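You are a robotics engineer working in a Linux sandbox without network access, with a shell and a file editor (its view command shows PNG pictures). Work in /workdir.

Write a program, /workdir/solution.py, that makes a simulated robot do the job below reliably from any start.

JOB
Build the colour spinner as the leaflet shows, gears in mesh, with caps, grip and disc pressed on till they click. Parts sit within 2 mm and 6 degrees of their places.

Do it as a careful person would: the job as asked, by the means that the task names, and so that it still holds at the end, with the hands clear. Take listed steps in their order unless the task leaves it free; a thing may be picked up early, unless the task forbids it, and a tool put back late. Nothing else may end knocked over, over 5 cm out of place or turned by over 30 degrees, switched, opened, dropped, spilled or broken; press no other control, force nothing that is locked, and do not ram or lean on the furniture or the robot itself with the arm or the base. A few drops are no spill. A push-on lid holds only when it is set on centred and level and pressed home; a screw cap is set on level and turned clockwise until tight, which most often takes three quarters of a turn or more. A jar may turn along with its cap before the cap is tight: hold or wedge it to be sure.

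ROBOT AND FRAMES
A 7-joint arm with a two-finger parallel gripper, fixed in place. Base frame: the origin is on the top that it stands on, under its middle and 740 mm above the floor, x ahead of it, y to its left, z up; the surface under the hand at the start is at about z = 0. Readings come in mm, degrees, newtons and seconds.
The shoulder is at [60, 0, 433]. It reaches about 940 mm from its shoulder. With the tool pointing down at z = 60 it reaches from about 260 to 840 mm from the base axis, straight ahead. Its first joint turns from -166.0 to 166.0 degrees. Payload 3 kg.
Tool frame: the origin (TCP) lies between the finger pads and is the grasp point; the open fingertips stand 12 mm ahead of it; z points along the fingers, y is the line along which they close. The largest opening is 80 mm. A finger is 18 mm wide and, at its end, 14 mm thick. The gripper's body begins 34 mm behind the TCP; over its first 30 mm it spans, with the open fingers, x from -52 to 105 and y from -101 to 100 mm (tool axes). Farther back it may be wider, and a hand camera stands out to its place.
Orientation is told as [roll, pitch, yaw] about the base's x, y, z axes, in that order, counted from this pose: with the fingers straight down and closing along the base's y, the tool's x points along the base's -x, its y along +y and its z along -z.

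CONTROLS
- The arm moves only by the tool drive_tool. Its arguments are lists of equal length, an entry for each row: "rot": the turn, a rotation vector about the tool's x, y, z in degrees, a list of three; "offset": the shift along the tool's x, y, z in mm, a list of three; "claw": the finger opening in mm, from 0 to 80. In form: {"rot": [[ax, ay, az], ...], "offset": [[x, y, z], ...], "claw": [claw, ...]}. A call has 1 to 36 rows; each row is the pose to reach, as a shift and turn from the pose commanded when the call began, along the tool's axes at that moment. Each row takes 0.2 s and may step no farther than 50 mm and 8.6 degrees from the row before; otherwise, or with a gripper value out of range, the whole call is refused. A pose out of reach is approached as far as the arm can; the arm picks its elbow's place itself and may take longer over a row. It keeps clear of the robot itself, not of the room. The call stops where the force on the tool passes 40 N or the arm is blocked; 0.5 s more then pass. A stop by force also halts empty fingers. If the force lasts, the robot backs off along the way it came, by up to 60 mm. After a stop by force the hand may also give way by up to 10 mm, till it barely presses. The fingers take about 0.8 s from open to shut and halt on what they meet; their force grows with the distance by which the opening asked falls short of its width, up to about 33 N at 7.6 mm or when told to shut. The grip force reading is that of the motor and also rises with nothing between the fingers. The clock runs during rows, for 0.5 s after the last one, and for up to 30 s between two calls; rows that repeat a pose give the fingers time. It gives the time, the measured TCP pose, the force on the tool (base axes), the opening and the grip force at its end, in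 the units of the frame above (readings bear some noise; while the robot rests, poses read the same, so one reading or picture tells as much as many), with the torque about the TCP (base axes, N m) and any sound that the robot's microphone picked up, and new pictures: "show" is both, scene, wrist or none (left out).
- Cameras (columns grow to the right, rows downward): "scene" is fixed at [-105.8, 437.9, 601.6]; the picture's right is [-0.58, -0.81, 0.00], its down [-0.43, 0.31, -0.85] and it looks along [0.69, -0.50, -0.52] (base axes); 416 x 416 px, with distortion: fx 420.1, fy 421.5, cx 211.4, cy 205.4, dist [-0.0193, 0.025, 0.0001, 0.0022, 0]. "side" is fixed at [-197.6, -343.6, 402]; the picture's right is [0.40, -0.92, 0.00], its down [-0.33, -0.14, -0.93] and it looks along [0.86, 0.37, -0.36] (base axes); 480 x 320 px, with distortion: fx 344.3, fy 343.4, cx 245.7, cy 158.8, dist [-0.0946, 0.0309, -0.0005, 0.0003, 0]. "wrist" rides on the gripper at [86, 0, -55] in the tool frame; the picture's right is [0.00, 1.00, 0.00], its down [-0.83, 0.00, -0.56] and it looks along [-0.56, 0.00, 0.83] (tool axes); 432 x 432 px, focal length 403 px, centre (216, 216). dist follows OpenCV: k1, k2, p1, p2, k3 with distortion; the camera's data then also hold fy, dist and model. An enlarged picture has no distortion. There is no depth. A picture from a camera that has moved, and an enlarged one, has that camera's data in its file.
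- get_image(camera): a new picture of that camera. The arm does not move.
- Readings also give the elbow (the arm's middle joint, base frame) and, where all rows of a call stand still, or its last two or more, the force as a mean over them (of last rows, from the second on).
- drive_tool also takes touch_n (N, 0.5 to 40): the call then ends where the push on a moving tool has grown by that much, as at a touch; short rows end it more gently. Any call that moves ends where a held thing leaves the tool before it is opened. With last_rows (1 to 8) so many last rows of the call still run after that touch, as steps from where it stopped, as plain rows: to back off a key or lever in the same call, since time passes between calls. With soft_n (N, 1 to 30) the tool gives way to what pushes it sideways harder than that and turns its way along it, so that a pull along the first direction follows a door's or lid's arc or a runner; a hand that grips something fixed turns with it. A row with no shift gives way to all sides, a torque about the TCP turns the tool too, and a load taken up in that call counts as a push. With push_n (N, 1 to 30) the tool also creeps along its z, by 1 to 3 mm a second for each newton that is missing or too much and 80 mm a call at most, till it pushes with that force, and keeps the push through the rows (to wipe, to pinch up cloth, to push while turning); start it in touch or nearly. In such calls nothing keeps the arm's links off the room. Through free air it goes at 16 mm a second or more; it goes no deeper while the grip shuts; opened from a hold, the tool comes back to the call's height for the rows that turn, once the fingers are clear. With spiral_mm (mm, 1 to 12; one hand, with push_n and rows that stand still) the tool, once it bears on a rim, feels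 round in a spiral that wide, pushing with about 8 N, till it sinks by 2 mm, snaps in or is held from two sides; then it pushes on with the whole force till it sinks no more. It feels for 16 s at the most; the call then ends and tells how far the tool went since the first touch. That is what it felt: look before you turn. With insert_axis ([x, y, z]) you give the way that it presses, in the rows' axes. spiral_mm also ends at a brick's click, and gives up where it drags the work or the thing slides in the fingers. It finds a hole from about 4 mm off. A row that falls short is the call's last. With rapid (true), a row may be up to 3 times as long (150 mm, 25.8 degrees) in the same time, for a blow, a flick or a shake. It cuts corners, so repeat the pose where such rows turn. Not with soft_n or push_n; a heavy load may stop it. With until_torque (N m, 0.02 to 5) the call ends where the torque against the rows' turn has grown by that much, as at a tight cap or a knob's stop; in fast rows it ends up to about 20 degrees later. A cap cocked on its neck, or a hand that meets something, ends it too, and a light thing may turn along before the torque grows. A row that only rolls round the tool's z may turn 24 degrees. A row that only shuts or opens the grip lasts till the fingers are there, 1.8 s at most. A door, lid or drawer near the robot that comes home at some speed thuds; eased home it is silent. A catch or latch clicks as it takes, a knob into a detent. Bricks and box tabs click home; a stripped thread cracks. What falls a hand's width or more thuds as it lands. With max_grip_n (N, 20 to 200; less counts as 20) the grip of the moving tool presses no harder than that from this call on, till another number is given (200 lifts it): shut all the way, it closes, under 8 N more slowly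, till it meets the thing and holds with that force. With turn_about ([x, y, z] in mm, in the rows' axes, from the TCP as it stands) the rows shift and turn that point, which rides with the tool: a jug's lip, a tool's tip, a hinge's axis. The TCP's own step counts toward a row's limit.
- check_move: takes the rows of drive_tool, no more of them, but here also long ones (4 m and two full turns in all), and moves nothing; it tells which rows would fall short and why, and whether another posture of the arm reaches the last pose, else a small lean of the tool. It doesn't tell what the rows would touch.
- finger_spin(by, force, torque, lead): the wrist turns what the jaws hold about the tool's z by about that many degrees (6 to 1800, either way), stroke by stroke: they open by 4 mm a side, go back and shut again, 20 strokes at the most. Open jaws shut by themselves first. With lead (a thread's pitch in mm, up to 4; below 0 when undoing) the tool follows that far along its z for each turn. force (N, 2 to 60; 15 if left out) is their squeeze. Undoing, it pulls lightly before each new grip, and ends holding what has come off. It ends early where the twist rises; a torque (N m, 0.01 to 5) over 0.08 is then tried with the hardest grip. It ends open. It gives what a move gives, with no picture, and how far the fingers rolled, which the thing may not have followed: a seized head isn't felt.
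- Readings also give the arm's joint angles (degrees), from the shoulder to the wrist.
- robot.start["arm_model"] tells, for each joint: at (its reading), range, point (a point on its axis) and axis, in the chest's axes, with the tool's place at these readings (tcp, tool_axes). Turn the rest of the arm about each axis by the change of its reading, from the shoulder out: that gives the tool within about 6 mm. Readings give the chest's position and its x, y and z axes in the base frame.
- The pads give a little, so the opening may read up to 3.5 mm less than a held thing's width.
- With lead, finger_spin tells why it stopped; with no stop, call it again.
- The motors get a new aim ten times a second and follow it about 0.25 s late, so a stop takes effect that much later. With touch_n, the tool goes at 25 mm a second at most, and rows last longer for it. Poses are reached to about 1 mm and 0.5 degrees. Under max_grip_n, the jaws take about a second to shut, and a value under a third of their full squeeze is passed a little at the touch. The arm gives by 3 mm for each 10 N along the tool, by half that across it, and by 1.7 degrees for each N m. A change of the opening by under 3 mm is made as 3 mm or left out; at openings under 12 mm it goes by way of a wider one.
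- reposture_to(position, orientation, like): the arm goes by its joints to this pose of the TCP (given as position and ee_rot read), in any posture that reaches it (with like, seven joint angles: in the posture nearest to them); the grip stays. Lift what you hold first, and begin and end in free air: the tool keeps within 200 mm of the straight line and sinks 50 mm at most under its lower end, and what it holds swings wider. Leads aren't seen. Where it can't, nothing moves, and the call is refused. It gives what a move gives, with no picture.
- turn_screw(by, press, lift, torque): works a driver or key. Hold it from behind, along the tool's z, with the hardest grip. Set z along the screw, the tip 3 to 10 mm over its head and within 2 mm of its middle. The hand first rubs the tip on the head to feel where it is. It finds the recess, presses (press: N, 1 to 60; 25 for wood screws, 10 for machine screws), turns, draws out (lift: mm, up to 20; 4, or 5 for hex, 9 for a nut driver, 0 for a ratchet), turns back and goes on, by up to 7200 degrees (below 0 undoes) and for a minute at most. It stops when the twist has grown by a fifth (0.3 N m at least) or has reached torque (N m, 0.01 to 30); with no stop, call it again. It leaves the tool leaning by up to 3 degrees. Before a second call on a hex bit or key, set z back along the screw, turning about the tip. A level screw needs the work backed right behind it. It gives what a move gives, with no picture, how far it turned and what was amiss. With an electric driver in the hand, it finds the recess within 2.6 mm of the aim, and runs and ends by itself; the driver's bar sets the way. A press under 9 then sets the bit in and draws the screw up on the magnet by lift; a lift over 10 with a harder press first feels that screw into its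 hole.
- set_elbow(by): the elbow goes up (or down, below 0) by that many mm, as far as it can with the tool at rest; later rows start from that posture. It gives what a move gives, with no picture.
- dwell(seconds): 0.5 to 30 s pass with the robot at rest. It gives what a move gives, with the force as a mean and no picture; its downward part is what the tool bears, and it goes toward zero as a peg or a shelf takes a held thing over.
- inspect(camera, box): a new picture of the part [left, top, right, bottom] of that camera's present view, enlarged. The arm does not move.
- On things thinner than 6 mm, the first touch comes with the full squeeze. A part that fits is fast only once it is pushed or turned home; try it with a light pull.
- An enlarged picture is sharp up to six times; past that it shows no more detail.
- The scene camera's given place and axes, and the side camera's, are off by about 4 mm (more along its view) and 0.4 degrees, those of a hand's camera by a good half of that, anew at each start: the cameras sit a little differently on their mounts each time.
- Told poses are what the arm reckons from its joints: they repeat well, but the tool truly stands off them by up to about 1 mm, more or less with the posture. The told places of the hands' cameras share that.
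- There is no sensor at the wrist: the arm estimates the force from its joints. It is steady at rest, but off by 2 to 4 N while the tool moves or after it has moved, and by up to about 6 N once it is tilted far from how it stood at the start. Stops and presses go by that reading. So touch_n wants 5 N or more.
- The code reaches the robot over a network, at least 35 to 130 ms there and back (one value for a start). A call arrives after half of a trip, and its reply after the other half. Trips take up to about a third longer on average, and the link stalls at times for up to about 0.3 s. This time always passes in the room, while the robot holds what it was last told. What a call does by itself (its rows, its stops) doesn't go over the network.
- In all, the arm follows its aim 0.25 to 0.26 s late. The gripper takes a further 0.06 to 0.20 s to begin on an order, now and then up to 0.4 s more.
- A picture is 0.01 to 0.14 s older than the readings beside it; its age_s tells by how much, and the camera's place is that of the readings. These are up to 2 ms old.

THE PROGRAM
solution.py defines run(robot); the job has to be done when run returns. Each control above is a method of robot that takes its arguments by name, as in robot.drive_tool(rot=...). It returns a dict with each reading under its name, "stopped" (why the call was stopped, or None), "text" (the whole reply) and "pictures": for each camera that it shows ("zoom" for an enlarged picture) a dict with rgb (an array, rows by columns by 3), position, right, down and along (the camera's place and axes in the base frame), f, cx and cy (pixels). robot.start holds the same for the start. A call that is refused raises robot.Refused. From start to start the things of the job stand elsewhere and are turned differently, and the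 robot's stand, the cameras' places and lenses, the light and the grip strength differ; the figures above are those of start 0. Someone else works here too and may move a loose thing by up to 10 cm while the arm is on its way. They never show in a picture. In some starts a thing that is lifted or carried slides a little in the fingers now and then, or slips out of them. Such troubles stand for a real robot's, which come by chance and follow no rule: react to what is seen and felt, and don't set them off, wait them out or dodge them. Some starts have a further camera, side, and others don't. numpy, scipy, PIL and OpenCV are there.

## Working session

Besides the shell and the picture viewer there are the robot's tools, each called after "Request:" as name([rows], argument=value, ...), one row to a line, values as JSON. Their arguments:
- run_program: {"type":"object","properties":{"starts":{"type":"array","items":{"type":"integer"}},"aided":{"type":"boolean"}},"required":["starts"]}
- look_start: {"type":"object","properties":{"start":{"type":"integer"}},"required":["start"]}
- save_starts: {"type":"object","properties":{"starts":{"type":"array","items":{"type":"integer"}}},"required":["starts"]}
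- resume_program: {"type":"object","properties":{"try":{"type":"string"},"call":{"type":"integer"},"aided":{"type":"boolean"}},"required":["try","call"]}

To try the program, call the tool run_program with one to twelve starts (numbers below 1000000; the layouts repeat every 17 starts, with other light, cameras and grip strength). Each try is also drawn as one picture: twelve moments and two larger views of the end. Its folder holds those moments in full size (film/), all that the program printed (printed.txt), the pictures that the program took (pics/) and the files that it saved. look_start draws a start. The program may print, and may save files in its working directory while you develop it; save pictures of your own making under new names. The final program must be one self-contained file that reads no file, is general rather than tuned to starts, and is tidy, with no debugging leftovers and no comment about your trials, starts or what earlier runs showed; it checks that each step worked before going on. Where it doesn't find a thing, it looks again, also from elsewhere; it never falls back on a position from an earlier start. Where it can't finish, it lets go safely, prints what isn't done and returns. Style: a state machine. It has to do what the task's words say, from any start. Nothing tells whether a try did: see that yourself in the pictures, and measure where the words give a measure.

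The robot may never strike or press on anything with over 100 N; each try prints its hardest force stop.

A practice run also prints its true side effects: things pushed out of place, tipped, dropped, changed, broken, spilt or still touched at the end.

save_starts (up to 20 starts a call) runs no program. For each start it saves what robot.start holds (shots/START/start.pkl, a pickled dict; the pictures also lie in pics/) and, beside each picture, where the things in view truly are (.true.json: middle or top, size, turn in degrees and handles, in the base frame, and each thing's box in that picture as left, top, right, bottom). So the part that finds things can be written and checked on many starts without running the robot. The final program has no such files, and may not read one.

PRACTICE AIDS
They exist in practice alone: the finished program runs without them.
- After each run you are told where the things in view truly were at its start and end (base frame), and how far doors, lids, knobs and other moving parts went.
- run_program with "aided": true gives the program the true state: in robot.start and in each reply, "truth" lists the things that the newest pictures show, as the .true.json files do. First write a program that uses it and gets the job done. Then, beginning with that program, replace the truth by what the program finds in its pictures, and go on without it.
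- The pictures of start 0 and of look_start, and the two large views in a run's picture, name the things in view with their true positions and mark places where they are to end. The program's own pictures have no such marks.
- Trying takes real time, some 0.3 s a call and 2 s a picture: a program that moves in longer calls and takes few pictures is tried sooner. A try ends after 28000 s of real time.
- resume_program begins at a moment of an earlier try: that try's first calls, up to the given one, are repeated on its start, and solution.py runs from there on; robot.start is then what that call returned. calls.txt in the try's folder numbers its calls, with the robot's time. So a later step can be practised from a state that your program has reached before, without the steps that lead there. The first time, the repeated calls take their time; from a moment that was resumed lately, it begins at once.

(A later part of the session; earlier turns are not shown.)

```bash
cd /workdir && sed -n 1,520p solution.py
```

```text
"""Builds the colour spinner: finds the kit with the wrist camera and fits its parts in the leaflet's order.

Lengths are in mm and angles in degrees. A pose is a 4 x 4 matrix. A part's frame has its origin in
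the middle of its foot and z along its bore. The plate's frame lies on the table under the plate's
middle, with x from axle A to axle D.
"""
from collections import Counter
from copy import copy
from dataclasses import dataclass, replace
from enum import Enum, auto
from functools import lru_cache
from itertools import product

import cv2
import numpy as np
from scipy.optimize import least_squares
from scipy.spatial.transform import Rotation

X, Y, Z = np.eye(3)
DOWN = np.diag([-1.0, 1.0, -1.0])


# ---------------------------------------------------------------- geometry

def unit(v):
    return np.asarray(v, float) / np.linalg.norm(v)


def wrap(angle, period=360.0):
    return (angle + period / 2) % period - period / 2


def turn(vector):
    """The rotation matrix of a rotation vector."""
    return cv2.Rodrigues(np.radians(np.asarray(vector, float)))[0]


def turn_vector(matrix):
    return Rotation.from_matrix(matrix).as_rotvec(degrees=True)


def swing(a, b):
    """The rotation vector of the shortest turn that takes direction a to direction b."""
    normal = np.cross(a, b)
    size = np.linalg.norm(normal)
    return (normal / size if size > 1e-9 else X) * np.degrees(np.arctan2(size, np.dot(a, b)))


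def turn_between(a, b):
    """The angle by which two poses are turned against each other."""
    return float(np.degrees(np.arccos(np.clip((np.trace(a[:3, :3].T @ b[:3, :3]) - 1) / 2, -1, 1))))


def distance_between(a, b):
    return float(np.linalg.norm(a[:3, 3] - b[:3, 3]))


def heading(v):
    return float(np.degrees(np.arctan2(v[1], v[0])))


def pose(position=(0, 0, 0), axes=np.eye(3)):
    result = np.eye(4)
    result[:3, :3], result[:3, 3] = axes, position
    return result


def inverse(frame):
    return pose(-frame[:3, :3].T @ frame[:3, 3], frame[:3, :3].T)


def apply(frame, points):
    return np.asarray(points, float) @ frame[:3, :3].T + frame[:3, 3]


def shifted(frame, step):
    return pose(frame[:3, 3] + step, frame[:3, :3])


def gap(a, b):
    """The level distance between two points."""
    return float(np.hypot(a[0] - b[0], a[1] - b[1]))


def tool_axes(yaw, pitch=0.0):
    """Fingers down, turned by yaw; a positive pitch raises the camera's side of the hand."""
    return turn(Z * yaw) @ turn(Y * pitch) @ DOWN


def lean_and_yaw(axes):
    lean = swing(-Z, axes[:, 2])
    return lean, heading(-(turn(-lean) @ axes)[:, 0])


def ring(radius, z, count=48, x=0.0):
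    angles = np.arange(count) * 2 * np.pi / count
    return np.stack([x + radius * np.cos(angles), radius * np.sin(angles), np.full(count, float(z))], 1)


def box_skin(low, high, spacing):
    """Points on the faces of a box."""
    ticks = [np.linspace(a, b, int(np.ceil((b - a) / spacing)) + 1) for a, b in zip(low, high)]
    points = np.stack(np.meshgrid(*ticks), -1).reshape(-1, 3)
    return points[(np.isclose(points, low) | np.isclose(points, high)).any(1)]


class Solid:
    """A box or an upright cylinder about a pose, for distance checks."""

    def __init__(self, frame, half, round_=False):
        self.frame, self.half, self.round = frame, np.asarray(half, float), round_
        self.middle = frame[:3, 3]
        self.reach = float(np.linalg.norm(self.half))
        self.top = self.middle[2] + float(np.abs(frame[2, :3]) @ self.half)

    @staticmethod
    def box(frame, low, high):
        low, high = np.asarray(low, float), np.asarray(high, float)
        return Solid(frame @ pose((low + high) / 2), (high - low) / 2)

    @staticmethod
    def rod(frame, radius, bottom, top, x=0.0, y=0.0):
        return Solid(frame @ pose((x, y, (bottom + top) / 2)), (radius, radius, (top - bottom) / 2), True)

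    def distance(self, points):
        local = np.abs((points - self.middle) @ self.frame[:3, :3])
        if self.round:
            over = np.stack([np.hypot(local[..., 0], local[..., 1]), local[..., 2]], -1) - self.half[1:]
        else:
            over = local - self.half
        return np.linalg.norm(np.maximum(over, 0), axis=-1) + np.minimum(over.max(-1), 0)


def clearance(balls, solids, limit=30.0):
    """The least distance between balls (rows of x, y, z, radius) and solids, up to a limit."""
    middle = balls[:, :3].mean(0)
    spread = float((np.linalg.norm(balls[:, :3] - middle, axis=1) + balls[:, 3]).max())
    for solid in solids:
        if solid.distance(middle) - spread < limit:
            limit = min(limit, float((solid.distance(balls[:, :3]) - balls[:, 3]).min()))
    return limit


def as_balls(points, radius):
    return np.column_stack([points, np.full(len(points), float(radius))])


def moved_balls(frame, balls):
    return np.column_stack([apply(frame, balls[:, :3]), balls[:, 3]])


# ---------------------------------------------------------------- the robot

TIP = 12.0
OPEN = 80.0
ROW_SHIFT, ROW_TURN = 42.0, 7.5
JOINT_ROOM = np.array([10, 10, 10, 7, 50, 8, 14])
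CAMERA_MOUNT = pose((85.6, 0.0, -54.65), np.array([[0, 1, 0], [-0.8271, 0, -0.5621], [-0.5621, 0, 0.8271]]).T)
CAMERA_SLANT = 34.2
STAND = [Solid.box(np.eye(4), (-300, -131, 70), (150, 217, 102)),
         Solid.rod(np.eye(4), 105, 0, 100, 40),
         Solid.rod(np.eye(4), 85, 100, 500, 60)]


@lru_cache(maxsize=None)
def finger_balls(opening):
    pad = box_skin((-9, 0, -6), (9, 14, TIP), 2.3)
    pad[:, 2] = np.minimum(pad[:, 2], TIP + 7 - np.abs(pad[:, 0]))
    finger = np.vstack([as_balls(pad, 0), as_balls(box_skin((-10, 10, -34), (10, 26, -10), 4), 1)])
    finger[:, 1] += opening / 2
    return np.vstack([finger, finger * (1, -1, 1, 1)])


@lru_cache(maxsize=None)
def body_balls():
    """The gripper's body with the box on its back, the camera on its stalk and the flange."""
    body = box_skin((-19, -102, -108), (19, 104, -34), 9)
    body[:, 0] *= 1 + (-34 - body[:, 2]) / 150
    camera = apply(CAMERA_MOUNT, box_skin((-13, -14, -27), (13, 14, -3), 7))
    return np.vstack([as_balls(np.vstack([body, camera, box_skin((-52, -13, -84), (-29, 13, -47), 7)]), 3),
                      as_balls(np.linspace((30, 0, -95), (85, 0, -73), 7), 9),
                      [[0, 0, -140, 52], [0, -55, -135, 40]]])


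@lru_cache(maxsize=None)
def hand_balls(opening):
    return np.vstack([finger_balls(opening), body_balls()])


class Kinematics:
    """The arm's joint chain, to tell beforehand whether a pose lies well within reach."""

    def __init__(self, start):
        model, chest = start['arm_model'], np.array(start['chest position'])
        self.at = np.array(model['at'])
        self.low, self.high = np.array(model['range']).T
        self.points, self.axes = np.array(model['point']) + chest, np.array([unit(a) for a in model['axis']])
        self.tool = pose(np.array(model['tcp']) + chest, np.array(model['tool_axes']).T)
        self.shoulder = self.points[0]

    def chain(self, joints):
        frame, points, axes = np.eye(4), [], []
        for point, axis, change in zip(self.points, self.axes, joints - self.at):
            points.append(apply(frame, point))
            axes.append(frame[:3, :3] @ axis)
            rotation = turn(axis * change)
            frame = frame @ pose(point - rotation @ point, rotation)
        return frame @ self.tool, np.array(points), np.array(axes)

    def azimuth(self, position):
        return heading(position - self.shoulder)

    def easiest_yaw(self, frame):
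        return self.azimuth(frame[:3, 3]) - (self.low[6] + self.high[6]) / 2

    def unwound(self, frame):
        """The tool's lean and its yaw, the latter on the turn that the last joint can follow."""
        lean, yaw = lean_and_yaw(frame[:3, :3])
        middle = self.easiest_yaw(frame)
        return lean, middle + wrap(yaw - middle)

    def solve(self, frame, near=None):
        """Joint angles for a pose, or None: near the given ones, or else the plain posture, clear of all stops."""
        azimuth = self.azimuth(frame[:3, 3])
        if near is None:
            joints, room = np.array([azimuth, 30, 0, 125, 0, 30, azimuth - self.unwound(frame)[1]]), JOINT_ROOM
        else:
            joints, room = np.array(near), 0
        weights = np.array([1, 1, 0.25, 1, 0.7, 1, 1])
        for _ in range(30):
            tool, points, axes = self.chain(joints)
            error = np.r_[frame[:3, 3] - tool[:3, 3], 4 * turn_vector(frame[:3, :3] @ tool[:3, :3].T)]
            if np.abs(error).max() < 1:
                plain = abs(joints[2]) < 45 and gap(points[5], self.shoulder) > 160
                return joints if plain or near is not None else None
            jacobian = np.vstack([np.radians(np.cross(axes, tool[:3, 3] - points)).T, 4 * axes.T]) * weights
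            step = weights * (jacobian.T @ np.linalg.solve(jacobian @ jacobian.T + 0.02 * np.eye(6), error))
            joints = np.clip(joints + step * min(1, 25 / np.abs(step).max()), self.low + room, self.high - room)
        return None

    def sweep(self, corners):
        """The postures and poses, a row apart, that the arm passes as its joints go evenly through some postures."""
        postures = np.vstack([np.linspace(a, b, int(np.abs(b - a).max()) + 2) for a, b in zip(corners, corners[1:])])
        poses, rows = [self.chain(joints)[0] for joints in postures], [0]
        for index, frame in enumerate(poses):
            if distance_between(poses[rows[-1]], frame) > ROW_SHIFT or turn_between(poses[rows[-1]], frame) > ROW_TURN:
                rows.append(index - 1)
        rows = rows[1:] + [len(poses) - 1]
        return postures[rows], [poses[index] for index in rows]

    def arm_balls(self, joints):
        """The wrist and the forearm."""
        tool, points, axes = self.chain(joints)
        wrist = points[5]
        return np.vstack([as_balls(np.linspace(wrist, apply(tool, (0, 0, -215)), 3), 62),
                          as_balls(np.linspace(wrist, wrist - 300 * axes[4], 6), 70),
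                          as_balls(wrist + np.outer((-60, 60), axes[5]), 55)])


class Arm:
    """Moves the tool to poses of the base frame."""

    def __init__(self, robot):
        self.robot = robot
        self.kinematics = Kinematics(robot.start)
        self.claw = OPEN
        self.aim, self.clicks = None, 0
        self.offset, self.comparisons = np.zeros(3), 0
        self.take(robot.start, None)
        self.home_azimuth = heading(self.at[:3, 3])

    def take(self, reply, aim):
        """Takes in a reply, and keeps the estimate of the commanded pose close to the readings."""
        self.reply = reply
        axes = Rotation.from_euler('xyz', reply['ee_rot'], degrees=True).as_matrix() @ DOWN
        self.at = pose(reply['position'] + self.offset, axes)
        self.joints, self.opening, self.stopped = reply['joint angles'], reply['opening'], reply['stopped']
        sounds = [line for line in reply['text'].splitlines() if line.startswith('heard')]
        self.clicks += any('snap' in sound or 'click' in sound for sound in sounds)
        self.arrived = aim is not None and not self.stopped and self.is_near(aim, 2.5, 1.3)
        if self.arrived:
            error = turn_vector(self.at[:3, :3] @ aim[:3, :3].T)
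            self.aim = pose(aim[:3, 3] + 0.25 * (self.at - aim)[:3, 3], turn(0.25 * error) @ aim[:3, :3])
        else:
            self.aim = self.at
        return self.arrived

    def compare(self, camera):
        """Learns by how much the readings stand off the places told for the wrist camera."""
        self.comparisons += 1
        change = (camera @ inverse(CAMERA_MOUNT) - self.at)[:3, 3] / self.comparisons
        self.offset, self.at, self.aim = self.offset + change, shifted(self.at, change), shifted(self.aim, change)

    def make_up(self, share):
        """Lets the next move make up for a share of the last one's level error."""
        self.aim = shifted(self.aim, share * (self.at - self.aim)[:3, 3] * (1, 1, 0))

    def is_near(self, frame, distance, angle):
        return distance_between(self.at, frame) < distance and turn_between(self.at, frame) < angle

    def rows(self, poses):
        steps, turns = [inverse(self.aim) @ frame for frame in poses], [np.zeros(3)]
        for step in steps:
            vector = turn_vector(step[:3, :3])
            long_way = vector * (1 - 360 / max(np.linalg.norm(vector), 1e-9))
            turns.append(min(vector, long_way, key=lambda way: np.linalg.norm(way - turns[-1])))
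        return dict(rot=[vector.tolist() for vector in turns[1:]],
                    offset=[step[:3, 3].tolist() for step in steps], claw=[float(self.claw)] * len(steps))

    def follow(self, poses, **options):
        for first in range(0, len(poses), 23):
            batch = poses[first:first + 23]
            if not self.take(self.robot.drive_tool(**self.rows(batch), **options), batch[-1]):
                break
        return self.arrived

    def line(self, start, goal, step=ROW_SHIFT):
        shift, twist = (goal - start)[:3, 3], turn_vector(goal[:3, :3] @ start[:3, :3].T)
        count = int(np.ceil(max(np.linalg.norm(shift) / step, np.linalg.norm(twist) / ROW_TURN, 1e-6)))
        return [pose(start[:3, 3] + shift * share, turn(twist * share) @ start[:3, :3])
                for share in np.arange(1, count + 1) / count]

    def arc(self, start, goal):
        """Poses from start to goal that keep round the shoulder and turn the way that the wrist can."""
        shoulder = self.kinematics.shoulder

        def values(frame):
            lean, yaw = self.kinematics.unwound(frame)
            return np.r_[gap(frame[:3, 3], shoulder), self.kinematics.azimuth(frame[:3, 3]), frame[2, 3], yaw, lean]

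        first, last = values(start), values(goal)
        change = last - first
        length = np.linalg.norm([change[0], np.radians(change[1]) * max(first[0], last[0]), change[2]])
        count = int(np.ceil(max(length / ROW_SHIFT, (abs(change[3]) + np.linalg.norm(change[4:])) / ROW_TURN, 1e-6)))
        return [pose(shoulder * (1, 1, 0) + turn(Z * v[1]) @ (v[0], 0, v[2]), turn(v[4:]) @ tool_axes(v[3]))
                for v in np.linspace(first, last, count + 1)[1:]]

    def move(self, *goals, step=ROW_SHIFT, **options):
        """Goes in straight lines through the goals."""
        poses = []
        for goal in goals:
            poses += self.line(poses[-1] if poses else self.aim, goal, step)
        return self.follow(poses, **options)

    def can_follow(self, poses):
        poses = poses[::-1][::int(np.ceil(len(poses) / 36))][::-1]
        return 'would fall short' not in self.robot.check_move(**self.rows(poses))['text']

    def set_claw(self, opening):
        self.claw = opening
        return self.follow([self.aim] * 2)

    def press(self, force, **options):
        """Pushes straight down with a force."""
        down = (-self.aim[2, :3]).tolist()
        self.take(self.robot.drive_tool(**self.rows([self.aim] * 10), push_n=force, insert_axis=down, **options), None)

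    def ease(self):
        """Takes most of a downward push off, by the way that the arm has given."""
        self.move(shifted(self.aim, Z * 0.3 * max(self.reply['contact_force'][2], 0)), step=5)

    def raise_elbow(self):
        """Keeps the elbow from wandering off to the side."""
        if abs(self.joints[2]) > 20:
            self.take(self.robot.set_elbow(by=150), self.aim)

    def rest(self, seconds=0.5):
        return self.take(self.robot.dwell(seconds=seconds), self.aim)


# ---------------------------------------------------------------- the kit, in the plate's frame

TABLE = (np.array([-900.0, -900.0, -50.0]), np.array([900.0, 900.0, 0.0]))
BOARD = (np.array([-330.0, -140.0, 0.0]), np.array([330.0, 60.0, 12.0]))
# Parts are not pushed beyond these bounds, which keep them off the table's edges.
SAFE_GROUND = (np.array([-320.0, -170.0]), np.array([320.0, 130.0]))
PLATE = (np.array([-85.0, -38.0, 12.0]), np.array([85.0, 38.0, 22.0]))
BOARD_TOP, PLATE_TOP = BOARD[1][2], PLATE[1][2]
AXLES = {'A': (-51.68, 61.6), 'B': (-17.23, 59.0), 'C': (17.23, 69.0), 'D': (51.68, 79.0)}
PEGS = [(-260, 10), (-160, 10), (160, 10), (260, 10), (-235, -95), (-180, -95), (-110, -95), (195, -95)]
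# The white bar and the letters A to D on the plate: middle, half size and area.
MARKS = [((-78.9, 0.0), (4.0, 20.5), 328.0), ((-51.85, -32.35), (4.5, 4.5), 45.0), ((-17.55, -32.05), (4.5, 4.5), 52.0),
         ((16.6, -32.05), (4.5, 4.5), 33.0), ((51.35, -32.05), (4.5, 4.5), 44.0)]
PLATE_DARKNESS = 0.55
CRANK_RADIUS = 17.3
LEAFLET_WIDTH, LEAFLET_LENGTH, LEAFLET_LEAN = 420.0, 300.0, 27.0


@dataclass(frozen=True)
class Tier:
    """A round section of a part. Teeth are their count, tip radius and phase; a taper is its width and length."""
    bottom: float
    top: float
    radius: float
    teeth: tuple = None
    taper: tuple = (0.25, 0.25)
    x: float = 0.0

    @property
    def outer(self):
        return self.teeth[1] if self.teeth else self.radius


@dataclass
class Piece:
    """A convex piece of a part. Its level orders the drawing; a flat piece faces up (1) or down (-1)."""
    corners: np.ndarray
    level: float
    facing: int = 0
    hole: bool = False


class Shape:
    """A part's form: convex pieces for drawing its outline, and rods and balls for distance checks.

    The pads may hold it between the two heights of held_at. On its side, it has the tilt and middle height of lies.
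    """

    def __init__(self, tiers, held_at, through=False, rings=(), bore=3.2, lies=None):
        self.tiers, self.held_at = tiers, held_at
        self.height = max(tier.top for tier in tiers)
        self.radius = max(tier.outer for tier in tiers)
        self.lies, self.flat = lies or (90, self.radius), self.radius > self.height
        self.middle = Z * self.height / 2
        self.size = float(np.hypot(self.radius, self.height / 2))
        self.weight_height = np.average([(tier.bottom + tier.top) / 2 for tier in tiers],
                                        weights=[(tier.top - tier.bottom) * tier.radius ** 2 for tier in tiers])
        self.reversible = through and len(tiers) == 1
        self.cranked = any(tier.x for tier in tiers)
        counts = [tier.teeth[0] for tier in tiers if tier.teeth]
        self.pitch = 360 / max(counts) if counts else None
        self.period = 360 if self.cranked or not counts else 360 / np.gcd.reduce(counts)
        face = max(tier.top for tier in tiers if not tier.x)
        self.pieces = [piece for tier in tiers for piece in self.pieces_of(tier)]
        self.pieces += [Piece(ring(radius, face), face + 1 / radius, 1) for radius in rings]
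        self.pieces.append(Piece(ring(bore, 0.8), -1, -1, True))
        if through:
            self.pieces.append(Piece(ring(bore, face - 1), face + 1, 1, True))
        self.balls = as_balls(np.vstack([ring(tier.outer, z, 24, tier.x) for tier in tiers
                                         for z in np.linspace(tier.bottom, tier.top, 3)]), 0)

    @staticmethod
    def pieces_of(tier):
        level = (tier.bottom + tier.top) / 2
        face = ring(tier.radius - tier.taper[0], tier.top, x=tier.x)
        foot = ring(tier.radius - 0.25, tier.bottom, x=tier.x)
        wall = [ring(tier.radius, z, x=tier.x) for z in (tier.bottom + 0.25, tier.top - tier.taper[1])]
        pieces = [Piece(np.vstack([face, foot] + wall), level),
                  Piece(face, level + 0.05, 1), Piece(foot, level - 0.05, -1)]
        if tier.teeth:
            count, tip, phase = tier.teeth
            tooth = [(radius, side * width, z) for radius, width in ((tier.radius, 1.3), (tip, 0.3))
                     for side in (-1, 1) for z in (tier.bottom + width, tier.top - width)]
            tooth = np.array(tooth + [(tier.radius, 0, tier.bottom), (tier.radius, 0, tier.top)])
            pieces += [Piece(tooth @ turn(Z * (phase + 360 * n / count)).T, level) for n in range(count)]
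        return pieces

    @property
    def grasp_point(self):
        return Z * max(self.held_at[1] - 7, np.mean(self.held_at))

    def held_tier(self):
        return next(tier for tier in self.tiers if tier.top >= self.held_at[1])

    def as_taken(self, frame):
        """The shape with the hold that suits the pose in which it rests: a toppled gear is taken by its wheel."""
        shape = copy(self)
        if self.flat and frame[2, 2] < 0.3:
            shape.held_at = (2, self.tiers[0].top)
        return shape

    def solids(self, frame):
        return [Solid.rod(frame, tier.outer, tier.bottom, tier.top, tier.x) for tier in self.tiers]


def spacer(length):
    return Shape([Tier(0, length, 7.95)], (max(2, length - 11), length), True, (4.0,))


SHARP = (0.0, 0.0)
WHEEL = Tier(0, 8.1, 21.05, (24, 25.7, 7.5), SHARP)
SMALL_TEETH = (10, 11.7, 0.0)
PINION = Shape([Tier(0, 7.8, 15.1), Tier(7.8, 19.2, 7.4, SMALL_TEETH, SHARP), Tier(19.2, 43.3, 7.2),
                Tier(43.3, 51, 4.8, taper=(0.6, 0.6))], (24, 43), lies=(102, 11))
DOUBLE_GEAR = Shape([WHEEL, Tier(8.1, 19.1, 7.4, SMALL_TEETH, SHARP)], (10, 19), True, (4.1,))
CRANK_GEAR = Shape([WHEEL, Tier(8.1, 19.3, 9), Tier(8.1, 9.6, 4.25, x=CRANK_RADIUS),
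                    Tier(9.6, 25.1, 2.95, taper=(0.9, 0.9), x=CRANK_RADIUS)], (10, 19), True, (4.1,))
CAP = Shape([Tier(0, 12.6, 6.9, taper=(0.3, 1.1))], (2, 12))
GRIP = Shape([Tier(0, 22.7, 7.25, taper=(1.0, 2.8))], (2, 20))
DISC = Shape([Tier(0, 10.9, 26.1)], (2, 10.9), rings=(23.9, 4.1), bore=5.3)


@dataclass(frozen=True)
class Kind:
    """A kind of part. Its colour is a hue and a least saturation of log(red / green), log(blue / green), or a word."""
    name: str
    shape: Shape
    colour: object
    count: int = 1


WHITE_PINION = Kind('tall pinion', PINION, 'white')
SHORT_SPACER = Kind('short spacer', spacer(10), (221, 0.55))
MEDIUM_SPACER = Kind('medium spacer', spacer(20), (-52, 0.7))
LONG_SPACER = Kind('long spacer', spacer(30), (57, 0.35))
BLUE_GEAR = Kind('blue gear', DOUBLE_GEAR, (130, 0.3))
YELLOW_GEAR = Kind('yellow gear', DOUBLE_GEAR, (-80, 0.75))
RED_GEAR = Kind('crank gear', CRANK_GEAR, (-7, 0.35))
GOLD_CAP = Kind('axle cap', CAP, (-80, 0.65), 3)
BLACK_GRIP = Kind('crank grip', GRIP, 'black')
COLOUR_DISC = Kind('colour disc', DISC, 'rainbow')
AXLE_TIP = Kind('axle tip', Shape([Tier(0, 0.9, 3.0, taper=(0.9, 0.9))], (0, 0.9)), 'white')
KINDS = [COLOUR_DISC, BLUE_GEAR, YELLOW_GEAR, RED_GEAR, WHITE_PINION, LONG_SPACER, SHORT_SPACER, MEDIUM_SPACER,
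         BLACK_GRIP, GOLD_CAP]


@dataclass(frozen=True)
class Step:
    """A step of the leaflet: the part, its axle, the height of its foot, and the part that it meshes or joins with."""
    kind: Kind
```

```bash
cd /workdir && cp solution.py dev/solution_final_042.py && md5sum solution.py && sed -n 520,1150p solution.py
```

```text
960075347b51138a082d489e25b5a76d  solution.py
    kind: Kind
    axle: str
    height: float
    mate: Kind = None
    clicks: bool = False

    @property
    def meshes(self):
        return bool(self.mate) and not self.clicks

    def __str__(self):
        return f'{self.kind.name} on ' + (f'the {self.mate.name}' if self.mate and self.clicks else f'axle {self.axle}')


STEPS = [Step(WHITE_PINION, 'A', 22),
         Step(SHORT_SPACER, 'B', 22), Step(BLUE_GEAR, 'B', 32, WHITE_PINION),
         Step(MEDIUM_SPACER, 'C', 22), Step(YELLOW_GEAR, 'C', 42, BLUE_GEAR),
         Step(LONG_SPACER, 'D', 22), Step(RED_GEAR, 'D', 52, YELLOW_GEAR),
         Step(GOLD_CAP, 'B', 52, clicks=True),
         Step(GOLD_CAP, 'C', 61.7, clicks=True),
         Step(GOLD_CAP, 'D', 71.7, clicks=True),
         Step(BLACK_GRIP, 'D', 63.2, RED_GEAR, clicks=True),
         Step(COLOUR_DISC, 'A', 66, WHITE_PINION, clicks=True)]


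# ---------------------------------------------------------------- pictures

def blurred(image, sigma):
    return cv2.GaussianBlur(image, (0, 0), sigma)


def sample(image, pixels, outside=None):
    pixels = pixels.astype(np.float32)
    border = dict(borderMode=cv2.BORDER_REPLICATE) if outside is None else dict(borderValue=(outside,) * 3)
    return cv2.remap(image, pixels[..., 0], pixels[..., 1], cv2.INTER_LINEAR, **border)


def grid(frame, low, high, spacing, z):
    """Points on a level of a frame, as the rows (y) and columns (x) of a picture."""
    xs, ys = np.meshgrid(*[np.arange(a, b + spacing / 2, spacing) for a, b in zip(low, high)])
    return apply(frame, np.stack([xs, ys, np.full_like(xs, z)], -1))


class Camera:
    """What is learnt about the wrist camera: its true seat on its mount, and the colour that it gives the board."""

    def __init__(self):
        self.seat = np.eye(4)
        self.grey = np.full(3, 100, np.float32)


class View:
    """A picture of the wrist camera."""

    def __init__(self, picture, camera):
        left, _, right = np.linalg.svd(np.stack([picture[key] for key in ('right', 'down', 'along')], 1))
        self.told = pose(picture['position'], left @ right)
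        self.camera, self.raw = camera, picture['rgb'].astype(np.float32)
        self.f, self.centre = picture['f'], np.array([picture['cx'], picture['cy']]) - 0.5
        self.size = np.array(self.raw.shape[1::-1])

    @property
    def frame(self):
        return self.told @ self.camera.seat

    @property
    def eye(self):
        return self.frame[:3, 3]

    @property
    def rgb(self):
        return self.raw * (self.camera.grey[1] / self.camera.grey)

    def project(self, points):
        local = apply(inverse(self.frame), points)
        return self.centre + self.f * local[..., :2] / np.maximum(local[..., 2:], 1)

    def ray(self, pixels):
        return np.insert((np.asarray(pixels, float) - self.centre) / self.f, 2, 1, -1) @ self.frame[:3, :3].T

    def ground(self, pixels, z):
        ray = self.ray(pixels)
        return self.eye + ray * (z - self.eye[2]) / np.minimum(ray[..., 2:], -0.05)

    def scale(self, point):
        """Pixels per mm at a point."""
        return self.f / apply(inverse(self.frame), point)[2]

    def shows(self, pixels, margin=0):
        return ((pixels >= margin) & (pixels <= self.size - 1 - margin)).all(-1)

    def hidden(self, points, solids):
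        """Which points lie behind one of the solids."""
        points = np.asarray(points, float)
        result = np.zeros(len(points), bool)
        ways = self.eye - points
        lengths = np.linalg.norm(ways, axis=1, keepdims=True)
        ways /= lengths
        for solid in solids:
            along = ((solid.middle - points) * ways).sum(1)
            near = ~result & (np.linalg.norm(points + along[:, None] * ways - solid.middle, axis=1) < solid.reach)
            first, last = (np.clip(along[near] + side * solid.reach, 1.0, lengths[near, 0]) for side in (-1, 1))
            steps = np.linspace(first, last, 31).T[..., None] * ways[near, None]
            result[near] = solid.distance(points[near, None] + steps).min(1, initial=1) < 0
        return result


def hues_of(rgb):
    logs = np.log(rgb + 8)
    return logs - logs.mean(-1, keepdims=True)


def likeness(rgb, colour, grey=100.0):
    """How much each pixel looks like a part of that colour: above 0 where it does. Grey is the board's brightness."""
    logs = np.log((rgb + 8) / np.float32(grey + 8))
    red, blue = logs[..., 0] - logs[..., 1], logs[..., 2] - logs[..., 1]
    tint = 2 * np.maximum(np.hypot(red, blue) - 0.12, 0)
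    if colour == 'white':
        return logs[..., 2] - tint
    if colour == 'black':
        return -logs.max(-1) - tint - 0.3
    if colour == 'rainbow':
        return logs.max(-1)
    hue, least = colour
    cos, sin = np.cos(np.radians(hue)), np.sin(np.radians(hue))
    along, across = red * cos + blue * sin, np.abs(blue * cos - red * sin)
    return np.clip(along - least - 3 * np.maximum(across - 0.15 * along, 0), -0.5, 0.5)


# ---------------------------------------------------------------- the plate

def find_plate(view):
    """The plate's frame by its dark top and white marks, and how well they match (up to 1)."""
    spacing = 2.0
    points = grid(np.eye(4), (-96, -48), (96, 48), spacing / 4, 0)[..., :2]
    template = np.where((np.abs(points) < PLATE[1][:2]).all(-1), 0.0, 0.3)
    for middle, half, area in MARKS:
        template[(np.abs(points - middle) < half).all(-1)] = 1.2 * area / (4 * half[0] * half[1])
    template = cv2.resize(template.astype(np.float32), (97, 49), interpolation=cv2.INTER_AREA)
    bright = blurred(np.log(view.rgb.min(-1) + 8), 0.8)
    centre = view.ground(view.size / 2, PLATE_TOP) * (1, 1, 0)
    best = (0.0, None)
    for yaw in np.arange(0, 360, 3):
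        points = grid(pose(centre, turn(Z * yaw)), (-340, -340), (340, 340), spacing, PLATE_TOP)
        pixels = view.project(points)
        scores = cv2.matchTemplate(sample(bright, pixels), template, cv2.TM_CCOEFF_NORMED)
        rows, columns = scores.shape
        inside = view.shows(pixels)
        scores *= inside[24:24 + rows, 4:4 + columns] & inside[24:24 + rows, 92:92 + columns]
        _, score, _, (column, row) = cv2.minMaxLoc(scores)
        if score > best[0]:
            best = (score, pose(points[row + 24, column + 48] * (1, 1, 0), turn(Z * yaw)))
    return best


def see_marks(view, plate, slack, blockers=()):
    """The marks that the picture shows whole near where they should be: their places on the plate, and their pixels."""
    bright = np.log(view.rgb.min(-1) + 8)
    found = []
    for middle, half, area in MARKS:
        middle, reach = np.array(middle), np.array(half) + slack + 1
        points = grid(plate, middle - reach, middle + reach, 0.2, PLATE_TOP)
        pixels = view.project(points)
        patch = np.exp(sample(bright, pixels))
        low, high = np.percentile(patch, (20, 99.5))
        count, labels, stats, _ = cv2.connectedComponentsWithStats((patch > (low + high) / 2).astype(np.uint8))
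        if count < 2 or high < 1.4 * low:
            continue
        misfits = np.abs(np.log(stats[1:, 4] * 0.04 / area))
        blob = labels == 1 + misfits.argmin()
        cut = blob[[0, -1]].any() or blob[:, [0, -1]].any()
        whole = not cut and view.shows(pixels[blob], 2).all() and not view.hidden(points[blob][::20], blockers).any()
        if whole and misfits.min() < (0.08 if area > 100 else 0.3):
            found.append((np.r_[middle, PLATE_TOP], view.project(points[blob].mean(0))))
    return found


def adjust(sightings, plate, camera=None):
    """The plate's frame that best explains the marks seen, and the misfit. Given the camera, its seat is found too."""
    def residuals(values):
        frame = plate @ pose(values[:3], turn(Z * values[3]))
        if camera:
            camera.seat = pose(values[4:7], turn(values[7:]))
        errors = [(view.project(apply(frame, place)) - pixel) / view.scale(frame[:3, 3])
                  for view, marks in sightings for place, pixel in marks]
        priors = [frame[2, 3] / 1.0, *(values[4:7] / 2.5), *(values[7:] / 0.3)] if camera else [values[2] / 0.02]
        return np.r_[np.ravel(errors) / 0.3, priors]

    solution = least_squares(residuals, np.zeros(10 if camera else 4), loss='soft_l1')
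    misfit = 0.3 * float(np.percentile(np.abs(residuals(solution.x)[:-7 if camera else -1]), 80))
    return plate @ pose(solution.x[:3], turn(Z * solution.x[3])), misfit


def board_grey(view, plate):
    """The colour of the board as the picture has it, or as it was learnt if the picture shows too little of it."""
    pixels = view.project(grid(plate, BOARD[0][:2] + 8, BOARD[1][:2] - 8, 4, BOARD_TOP))
    colours = sample(view.raw, pixels)[view.shows(pixels)]
    return np.median(colours, axis=0) if len(colours) > pixels[..., 0].size / 5 else view.camera.grey


# ---------------------------------------------------------------- fitting a part's outline to a picture

INNER, OUTER, HOLE = range(3)
CHANCE = 0.25
GOOD_FIT, SURE_FIT, WEAK_SIDE = 0.45, 0.58, 0.17
# The likely shifts and turns of a part that rests on a level top, and of one that leans on something.
LEVEL, LEANING = (5, 5, 0.15, 0.3, 0.3, 10), (5, 5, 4, 6, 6, 10)


@dataclass
class Outline:
    """Points of a part's visible edges, their outward normals in the picture, and the sorts of these edges."""
    points: np.ndarray
    normals: np.ndarray
    sorts: np.ndarray


@dataclass
class Fit:
    """A fitted pose, with the mean evidence on its outline (quality) and on the weakest side of its silhouette.

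    Merit also grows with the outline's length. Contrast tells how much more its inside has the part's colour.
    """
    frame: np.ndarray
    quality: float = 0.0
    merit: float = 0.0
    weakest: float = 0.0
    contrast: float = 0.0

    @property
    def credible(self):
        return self.quality > (GOOD_FIT if self.contrast > 0.1 else SURE_FIT)


def best_of(fits):
    return max(fits, key=lambda fit: fit.merit)


def spun(frame, angle):
    return frame @ pose(axes=turn(Z * angle))


def outline(shape, frame, view, density, blockers=()):
    """The edges that a part at this pose shows, with so many points to a length of its size."""
    eye = apply(inverse(frame), view.eye)
    pieces = [piece for piece in shape.pieces if piece.facing * unit(eye - piece.corners[0])[2] >= 0.15 * piece.hole]
    pieces.sort(key=lambda piece: (-abs(eye[2] - piece.level), -gap(piece.corners.mean(0), eye)))
    middle = apply(frame, shape.middle)
    centre, zoom = view.project(middle), 150 / (shape.size * view.scale(middle))
    corners = np.vstack([piece.corners for piece in pieces])
    pixels = (view.project(apply(frame, corners)) - centre) * zoom + 200
    canvas = np.zeros((400, 400), np.uint8)
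    segments, first = [], 0
    for number, piece in enumerate(pieces, 1):
        last = first + len(piece.corners)
        hull = first + cv2.convexHull(pixels[first:last].astype(np.float32), returnPoints=False)[:, 0]
        cv2.fillConvexPoly(canvas, np.round(pixels[hull] * 16).astype(np.int32), number, shift=4)
        segments += [(start, end, number, piece.hole) for start, end in zip(hull, np.roll(hull, -1))]
        first = last
    segments = np.array(segments)
    lengths = np.linalg.norm(pixels[segments[:, 1]] - pixels[segments[:, 0]], axis=1) + 1e-9
    marks = np.arange(0.5, lengths.sum() - 0.5, 150 / density)
    chosen = np.searchsorted(np.cumsum(lengths), marks)
    starts, ends, owners, holes = segments[chosen].T
    share = ((marks - np.cumsum(lengths)[chosen]) / lengths[chosen] + 1)[:, None]
    points, spots = [values[starts] * (1 - share) + values[ends] * share for values in (corners, pixels)]
    normals = (pixels[ends] - pixels[starts])[:, ::-1] * (1, -1) / lengths[chosen, None]

    def drawn(offset):
        columns, rows = np.clip(np.round(spots + offset * normals), 0, 399).astype(int).T
        return canvas[rows, columns]

    keep = (drawn(-1.5) <= owners) & (drawn(2.5) < owners) & view.shows((spots - 200) / zoom + centre, 4)
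    keep[keep] = ~view.hidden(apply(frame, points[keep]), blockers)
    sorts = np.where(holes, HOLE, np.where(drawn(2.5), INNER, OUTER))
    return Outline(points[keep], normals[keep], sorts[keep])


def slopes(view, kind, sigma):
    """The steps across and down the picture: of its three channels, as shares, and of its likeness to the part."""
    sigma, rgb = max(sigma, 0.8), view.rgb
    layers = np.dstack([blurred(rgb, sigma), 2 * blurred(likeness(blurred(rgb, sigma), kind.colour), 2 * sigma)])
    levels = np.dstack([blurred(rgb, 6 * sigma) + 12, np.ones_like(rgb[..., 0])])
    return [cv2.Sobel(layers, -1, *order, scale=2.5 * np.hypot(sigma, 1.3) / 8) / levels for order in ((1, 0), (0, 1))]


def evidence(across, down, normals, sorts):
    """Evidence for edges, and the steps across them.

    A silhouette has the part's colour on its inside, and a hole is darker than its rim.
    """
    cos, sin = normals[..., :1], normals[..., 1:]
    normal, along = across * cos + down * sin, down * cos - across * sin
    step = np.linalg.norm(normal[..., :3], axis=-1)
    edge = np.maximum(step - 0.8 * np.linalg.norm(along[..., :3], axis=-1), 0)
    edge /= edge + 0.12
    signed = normal / (np.abs(normal) + np.abs(along) + 0.12)
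    return np.choose(sorts, [0.8 * edge, edge * (0.55 - 0.55 * signed[..., 3]), signed[..., :3].mean(-1)]), step


class Fitter:
    """Fits one kind of part, expected within slack mm of a spot, to a picture."""

    def __init__(self, view, kind, spot, slack, blockers=()):
        self.view, self.shape, self.blockers = view, kind.shape, blockers
        self.scale = view.scale(spot)
        self.slopes, self.likeness = slopes(view, kind, 0.12 * self.scale), likeness(blurred(view.rgb, 1), kind.colour)
        cell = max(0.3, kind.shape.size / 45)
        self.stride, self.span = cell * self.scale, int(slack / cell) + 1
        ticks = [np.arange(-self.span, size / self.stride + self.span + 1) * self.stride for size in view.size]
        cells = np.stack(np.meshgrid(*ticks), -1)
        across, down = [sample(layer, cells, 0) for layer in slopes(view, kind, self.stride)]
        maps = np.array([[evidence(across, down, normal[:2], sort)[0] for normal in ring(1, 0, 16)]
                         for sort in (INNER, OUTER, HOLE)], np.float32)
        self.windows = np.lib.stride_tricks.sliding_window_view(maps, (2 * self.span + 1,) * 2, (2, 3))

    def slide(self, guess):
        """Slides the outline of a guessed pose over the picture, at the same height, to where it fits best."""
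        line = outline(self.shape, guess, self.view, 9, self.blockers)
        if len(line.points) < 12:
            return Fit(guess)
        columns, rows = np.round(self.view.project(apply(guess, line.points)) / self.stride).astype(int).T
        ways = np.round(np.arctan2(line.normals[:, 1], line.normals[:, 0]) * 8 / np.pi).astype(int) % 16
        _, quality, _, cell = cv2.minMaxLoc(self.windows[line.sorts, ways, rows, columns].mean(0))
< truncated lines 326-350 >
... = unit(np.cross(axis, self.view.eye - middle))
        wall = ring(self.shape.radius, 0, 36)[4:15, :2] @ np.array([side, np.cross(side, axis)])
        stations = np.outer(np.linspace(-0.3, 0.3, 7) * self.shape.height, axis)
        pixels = self.view.project(middle + wall[:, None] + stations)
        cos, sin = unit(self.view.project(middle + axis) - self.view.project(middle))
        across, down = [sample(layer, pixels, 0)[..., :3] for layer in self.slopes]
        lengthwise, crosswise = np.abs(across * cos + down * sin).mean(), np.abs(down * cos - across * sin).mean()
        return float((crosswise - lengthwise) / (crosswise + lengthwise + 0.02))

    def wrong_face(self, frame):
        """Whether the face that the picture shows contradicts a pose of the disc, of which only the top is coloured."""
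        facing = unit(self.view.eye - apply(frame, self.shape.middle)) @ frame[:3, 2]
        points = apply(frame, ring(0.6 * self.shape.radius, self.shape.height * (facing > 0)))
        seen = ~self.view.hidden(points, self.blockers)
        if abs(facing) < 0.15 or seen.mean() < 0.5:
            return False
        hues = hues_of(sample(self.view.rgb, self.view.project(points[None, seen]))[0])
        coloured = np.percentile(np.linalg.norm(hues - np.median(hues, 0), axis=1), 70) > 0.3
        return coloured != (facing > 0)

    def refine(self, first, freedom, axes=np.eye(3)):
        """Settles a pose on the nearest edges. Freedom holds the likely shifts and turns along the axes."""
        middle = apply(first, self.shape.middle)
        spread = np.r_[freedom, 10.0 if self.shape.pitch else 1e-3]

        def posed(values):
            values = values * spread
            rotation = turn(axes @ values[3:6]) @ first[:3, :3] @ turn(Z * values[6])
            return pose(middle + axes @ values[:3] - rotation @ self.shape.middle, rotation)

        values = np.zeros(7)
        for reach in (1.2, 0.8, 0.5, 0.35, 0.25):
            line = outline(self.shape, posed(values), self.view, 25, self.blockers)
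            if len(line.points) < 30:
                return Fit(first)
            offsets = np.linspace(-reach, reach, 25)
            strength, step = self.profile(posed(values), line, offsets * self.scale)
            strength *= (step >= np.roll(step, 1, 1)) & (step > np.roll(step, -1, 1)) & (np.abs(offsets) < reach)
            peak = (strength * (1 - 0.4 * (offsets / reach) ** 2)).argmax(1)
            weights = np.maximum(strength[np.arange(len(peak)), peak], 0) * 2800 / len(peak)
            pixels = [self.view.project(apply(posed(values + 1e-3 * step), line.points)) for step in np.eye(8, 7)]
            rates = ((pixels[:7] - pixels[7]) * line.normals).sum(-1) / (1e-3 * self.scale)
            change = np.zeros(7)
            for width in (reach, reach / 2, reach / 3):
                trusted = rates * weights / (1 + ((offsets[peak] - change @ rates) / width) ** 2)
                change = np.linalg.solve(trusted @ rates.T + np.eye(7), trusted @ offsets[peak] - values)
            values += change
        return self.score(posed(values))

    def fit(self, guesses, freedom, axes=np.eye(3), slide=True, any_spin=True):
        """The best fit near any of the guessed poses, with the turn of its teeth."""
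        pitch, period = self.shape.pitch, self.shape.period
        if pitch:
            guesses = [spun(guess, pitch * share) for guess in guesses for share in (0, 1 / 3, -1 / 3)]
        starts = sorted(((self.slide(guess), guess) for guess in guesses), key=lambda start: -start[0].merit)[:3]
        best = best_of(self.refine(fit.frame if slide else guess, freedom, axes) for fit, guess in starts)
        if any_spin and pitch and period > pitch and best.merit > 0:
            best = best_of(self.score(spun(best.frame, angle)) for angle in np.arange(0, period, pitch))
            best = self.refine(best.frame, freedom, axes)
        return best


def centred(shape, middle, axes):
    return pose(middle - axes @ shape.middle, axes)


def fit_loose(view, kind, spot, bench, slack, blockers=(), known=None):
    """Fits a part that rests on some top, upright or otherwise, near the ray through a spot. It may be a known one."""
    shape, fitter = kind.shape, Fitter(view, kind, spot, slack, blockers)
    last_axis = known.frame[:3, 2] if known else Z

    def lying_merit(fit):
        return fit.merit * (1 + 0.2 * fitter.grain(fit.frame) + 0.04 * fit.frame[:3, 2] @ last_axis)

    attitudes = [([np.eye(3)], shape.height / 2, 1.0), ([turn(X * 180)], shape.height / 2, 0.75),
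                 ([turn(Z * yaw) @ turn(Y * shape.lies[0]) for yaw in range(0, 360, 15)], shape.lies[1], 1.0)]
    fits = [Fit(centred(shape, spot, np.eye(3)))]
    for (turns, height, odds), level in product(attitudes, bench.levels(spot, known)):
        middle = view.ground(view.project(spot), level + height)
        if bench.bears(middle, level, slack + 5, known):
            fit = fitter.fit([centred(shape, middle, axes) for axes in turns], LEVEL)
            if len(turns) > 1 and len(shape.tiers) == 1:
                middle, axes = apply(fit.frame, shape.middle), fit.frame[:3, :3]
                others = [fitter.refine(centred(shape, middle, turn(Z * yaw) @ axes), LEVEL)
                          for yaw in (90, 180, 270)]
                fit = max([fit] + others, key=lying_merit)
            rests = bench.bears(apply(fit.frame, shape.middle), level, 4, known)
            fits.append(replace(fit, merit=fit.merit * odds * (1.0 if rests else 0.7)))
    if shape.pitch or best_of(fits).quality < SURE_FIT:
        for first in sorted(fits, key=lambda fit: -fit.merit)[:2]:
            middle, axes = apply(first.frame, shape.middle), first.frame[:3, :3]
            leans = [turn(way * lean) @ axes for way in ring(1, 0, 8) for lean in (12, 24, 36)] + [axes]
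            fit = fitter.fit([centred(shape, middle, lean) for lean in leans], LEANING)
            fits.append(replace(fit, merit=fit.merit * (0.85 if fit.frame[2, 2] > -0.7 else 0.65)))
    best = best_of(fits)
    if kind is COLOUR_DISC and fitter.wrong_face(best.frame):
        return fitter.refine(best.frame @ pose(2 * shape.middle, turn(X * 180)), LEANING)
    return best


# ---------------------------------------------------------------- spotting things from above

def spot_parts(view, bench, kinds, blockers, fallen):
    """Places where a patch stands out like one of the kinds of parts, as (contrast, kind, place).

    A disc that has fallen may show its white underside.
    """
    spacing, border = 1.5, 40
    points = grid(bench.board, (-500, -260), (500, 300), spacing, BOARD_TOP)
    pixels = view.project(points)
    rgb, grey = sample(view.rgb, pixels), board_grey(view, bench.board)[1]
    on_plate = np.any([(np.abs(apply(inverse(bench.plate), view.ground(pixels, z))[..., :2]) < PLATE[1][:2] + 4).all(-1)
                       for z in (BOARD_TOP, PLATE_TOP)], axis=0)
    inner = (slice(border, -border),) * 2
    looks = [(kind, kind.colour) for kind in kinds] + [(COLOUR_DISC, 'white')] * (fallen and COLOUR_DISC in kinds)
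    spots = []
    for kind, colour in looks:
        shape = kind.shape
        core = 0.7 * shape.radius if shape.flat else min(0.6 * shape.radius, 6)
        if colour == 'rainbow':
            hues = hues_of(rgb)
            contrast = (patch_mean(np.linalg.norm(hues, axis=-1), core / spacing)
                        - np.linalg.norm(patch_mean(hues, core / spacing), axis=-1) - 0.1)
        else:
            shade = np.float32(PLATE_DARKNESS) * (on_plate & (kind is BLACK_GRIP))
            middle = patch_mean(likeness(rgb, colour, grey) - shade, core / spacing)
            offsets = np.round(ring((shape.size + core + 3) / spacing, 0, 12)[:, :2]).astype(int)
            round_about = np.sort([np.roll(middle, offset, (0, 1)) for offset in offsets], 0)
            contrast = np.minimum(middle - round_about[-4], middle + 0.25)
        contrast = blurred(contrast * view.shows(pixels, 3), 1.5)
        peaks = contrast == cv2.dilate(contrast, np.ones((int(2 * shape.size / spacing),) * 2))
        for row, column in np.argwhere((peaks & (contrast > 0.2))[inner]) + border:
            place = view.ground(pixels[row, column], bench.support(points[row, column]) + 0.6 * shape.height)
            if not view.hidden([place, view.ground(pixels[row, column], place[2] / 2)], blockers).any():
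                spots.append((float(contrast[row, column]), kind, place))
    return spots


def patch_mean(image, radius):
    patch = cv2.getStructuringElement(cv2.MORPH_ELLIPSE, (2 * round(radius) + 1,) * 2).astype(np.float32)
    return cv2.filter2D(image, -1, patch / patch.sum())


def find_leaflet(view, plate):
    """The frame of the leaflet's lower edge, with y away from the plate, and how much of that edge was seen."""
    spacing, half = 2.0, int(LEAFLET_WIDTH / 4)
    paper = np.clip(4 * likeness(view.rgb, 'white', board_grey(view, plate)[1]), -1, 1)
    template = np.zeros((10, 2 * half + 21), np.float32)
    template[:5, 10:-10], template[6:9, 10:-10], template[6:9, :9], template[6:9, -9:] = -1 / 5, 1 / 3, -1 / 3, -1 / 3
    best = (0.0, None)
    for yaw in np.arange(-30, 30.1, 1.0):
        frame = plate @ pose((0, 180, 0), turn(Z * yaw))
        points = grid(frame, (-500, -120), (500, 120), spacing, 0)
        scores = cv2.matchTemplate(sample(paper, view.project(points), 0), template, cv2.TM_CCORR)
        _, score, _, (column, row) = cv2.minMaxLoc(scores / (4 * half))
        if score > best[0]:
            best = (score, pose(points[row + 5, column + half + 10], frame[:3, :3]))
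    return best


# ---------------------------------------------------------------- the workplace, and plans for the hand in it

HOVER = 55.0
SIGHTING_HEIGHT = 48.0
SIGHT_ROOM = 14.0
NUDGE = 36.0
MOST_LEAN = 60.0
MOST_FITTING_LEAN = 26.0
# What a plan costs more if the part has to be stood up first, or even laid down and then stood up.
STANDING_COST, LAYING_COST = 60.0, 200.0


@dataclass(eq=False)
class Thing:
    """A part, where it was last seen, and the step that it has been fitted for."""
    kind: Kind
    frame: np.ndarray
    quality: float = 1.0
    step: Step = None
    perched: bool = False
    clicked: bool = False

    @property
    def middle(self):
        return apply(self.frame, self.kind.shape.middle)

    def solids(self):
        return self.kind.shape.solids(self.frame)


class Bench:
    """What is known of the workplace. Room that is not yet known to be free counts as taken."""

    def __init__(self):
        self.plate = self.board = self.leaflet = None
        self.things = []

    def move_plate(self, frame):
        """The plate lies loose on the board, and takes along what sits on its axles."""
        change, self.plate = frame @ inverse(self.plate), frame
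        for thing in self.things:
            if thing.step or thing.perched:
                thing.frame = change @ thing.frame

    def support(self, point, margin=0.0):
        """The height of the plate, the board or the table under a point."""
        for frame, (low, high) in ((self.plate, PLATE), (self.board, BOARD)):
            place = apply(inverse(frame), point)[:2]
            if ((place > low[:2] - margin) & (place < high[:2] + margin)).all():
                return self.board[2, 3] + high[2]
        return self.board[2, 3]

    def faces(self, without=None):
        """The wide, level tiers of the parts, on which another part may come to lie."""
        return [solid for solid in self.parts(without) if solid.half[0] > 20 and abs(solid.frame[2, 2]) > 0.95]

    def levels(self, point, without=None):
        """The heights of the table, the board and the plate, and of the faces near a point."""
        near = [face.top for face in self.faces(without) if gap(face.middle, point) < 45]
        return [*self.board[2, 3] + np.array([0, BOARD_TOP, PLATE_TOP]), *near]

    def bears(self, point, level, margin, without=None):
        """Whether there is a top at that level under a point, give or take a margin."""
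        on_face = any(face.top == level and gap(face.middle, point) < face.half[0] + margin
                      for face in self.faces(without))
        return on_face or self.support(point, -margin) <= level <= self.support(point, margin)

    def tall_solids(self):
        if self.plate is None:
            return STAND + [Solid.box(np.eye(4), (-1500, -1500, -50), (1500, 1500, 290))]
        foot, half = self.leaflet, LEAFLET_WIDTH / 2 + 8
        if foot is None:
            foot, half = self.board @ pose((0, 130, 0)), 450
        leaning = foot @ pose(axes=turn(-X * LEAFLET_LEAN))
        return STAND + [Solid.box(leaning, (-half, -5, -20), (half, 100, LEAFLET_LENGTH + 8))]

    def obstacles(self, without=None):
        """All that stands on the table and the board."""
        if self.plate is None:
            return self.tall_solids()
        return (self.tall_solids() + [Solid.box(self.plate, *PLATE)] + self.axles()
                + [Solid.rod(self.board, 3.5, BOARD_TOP, BOARD_TOP + 7, x, y) for x, y in PEGS] + self.parts(without))

    def solids(self, without=None):
        ground = [] if self.plate is None else [Solid.box(self.board, *box) for box in (TABLE, BOARD)]
        return ground + self.obstacles(without)

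    def axles(self):
        return [Solid.rod(self.plate, 3, PLATE_TOP, top, x) for x, top in AXLES.values()]

    def parts(self, without=None):
        return [solid for thing in self.things if thing is not without for solid in thing.solids()]

    def loose(self, kind):
        return [thing for thing in self.things if thing.kind is kind and not thing.step]

    def missing(self, least_quality=0.0):
        return [kind for kind in KINDS
                if sum(thing.kind is kind and thing.quality > least_quality for thing in self.things) < kind.count]

    def note(self, new):
        """Notes a part. Of too many of a kind, the one that fitted its picture worst was a mistake."""
        self.things.append(new)
        if sum(thing.kind is new.kind for thing in self.things) > new.kind.count:
            self.things.remove(min(self.loose(new.kind), key=lambda thing: thing.quality))

    def fitted(self, kind):
        return next(thing for thing in self.things if thing.kind is kind and thing.step)

    def axle(self, name):
        return self.plate @ pose(X * AXLES[name][0])

    def seat(self, step):
        """The pose of the step's part when it is home, and the height of the tip of the axle or pin that takes it."""
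        seat = shifted(self.axle(step.axle), Z * step.height)
        if not (step.mate and step.clicks):
            return seat, self.plate[2, 3] + AXLES[step.axle][1]
        mate = self.fitted(step.mate)
        pin = mate.kind.shape.tiers[-1]
        tip = apply(mate.frame, (pin.x, 0, pin.top))
        return pose((*tip[:2], seat[2, 3]), seat[:3, :3]), tip[2]

    def spins(self, step, spin):
```

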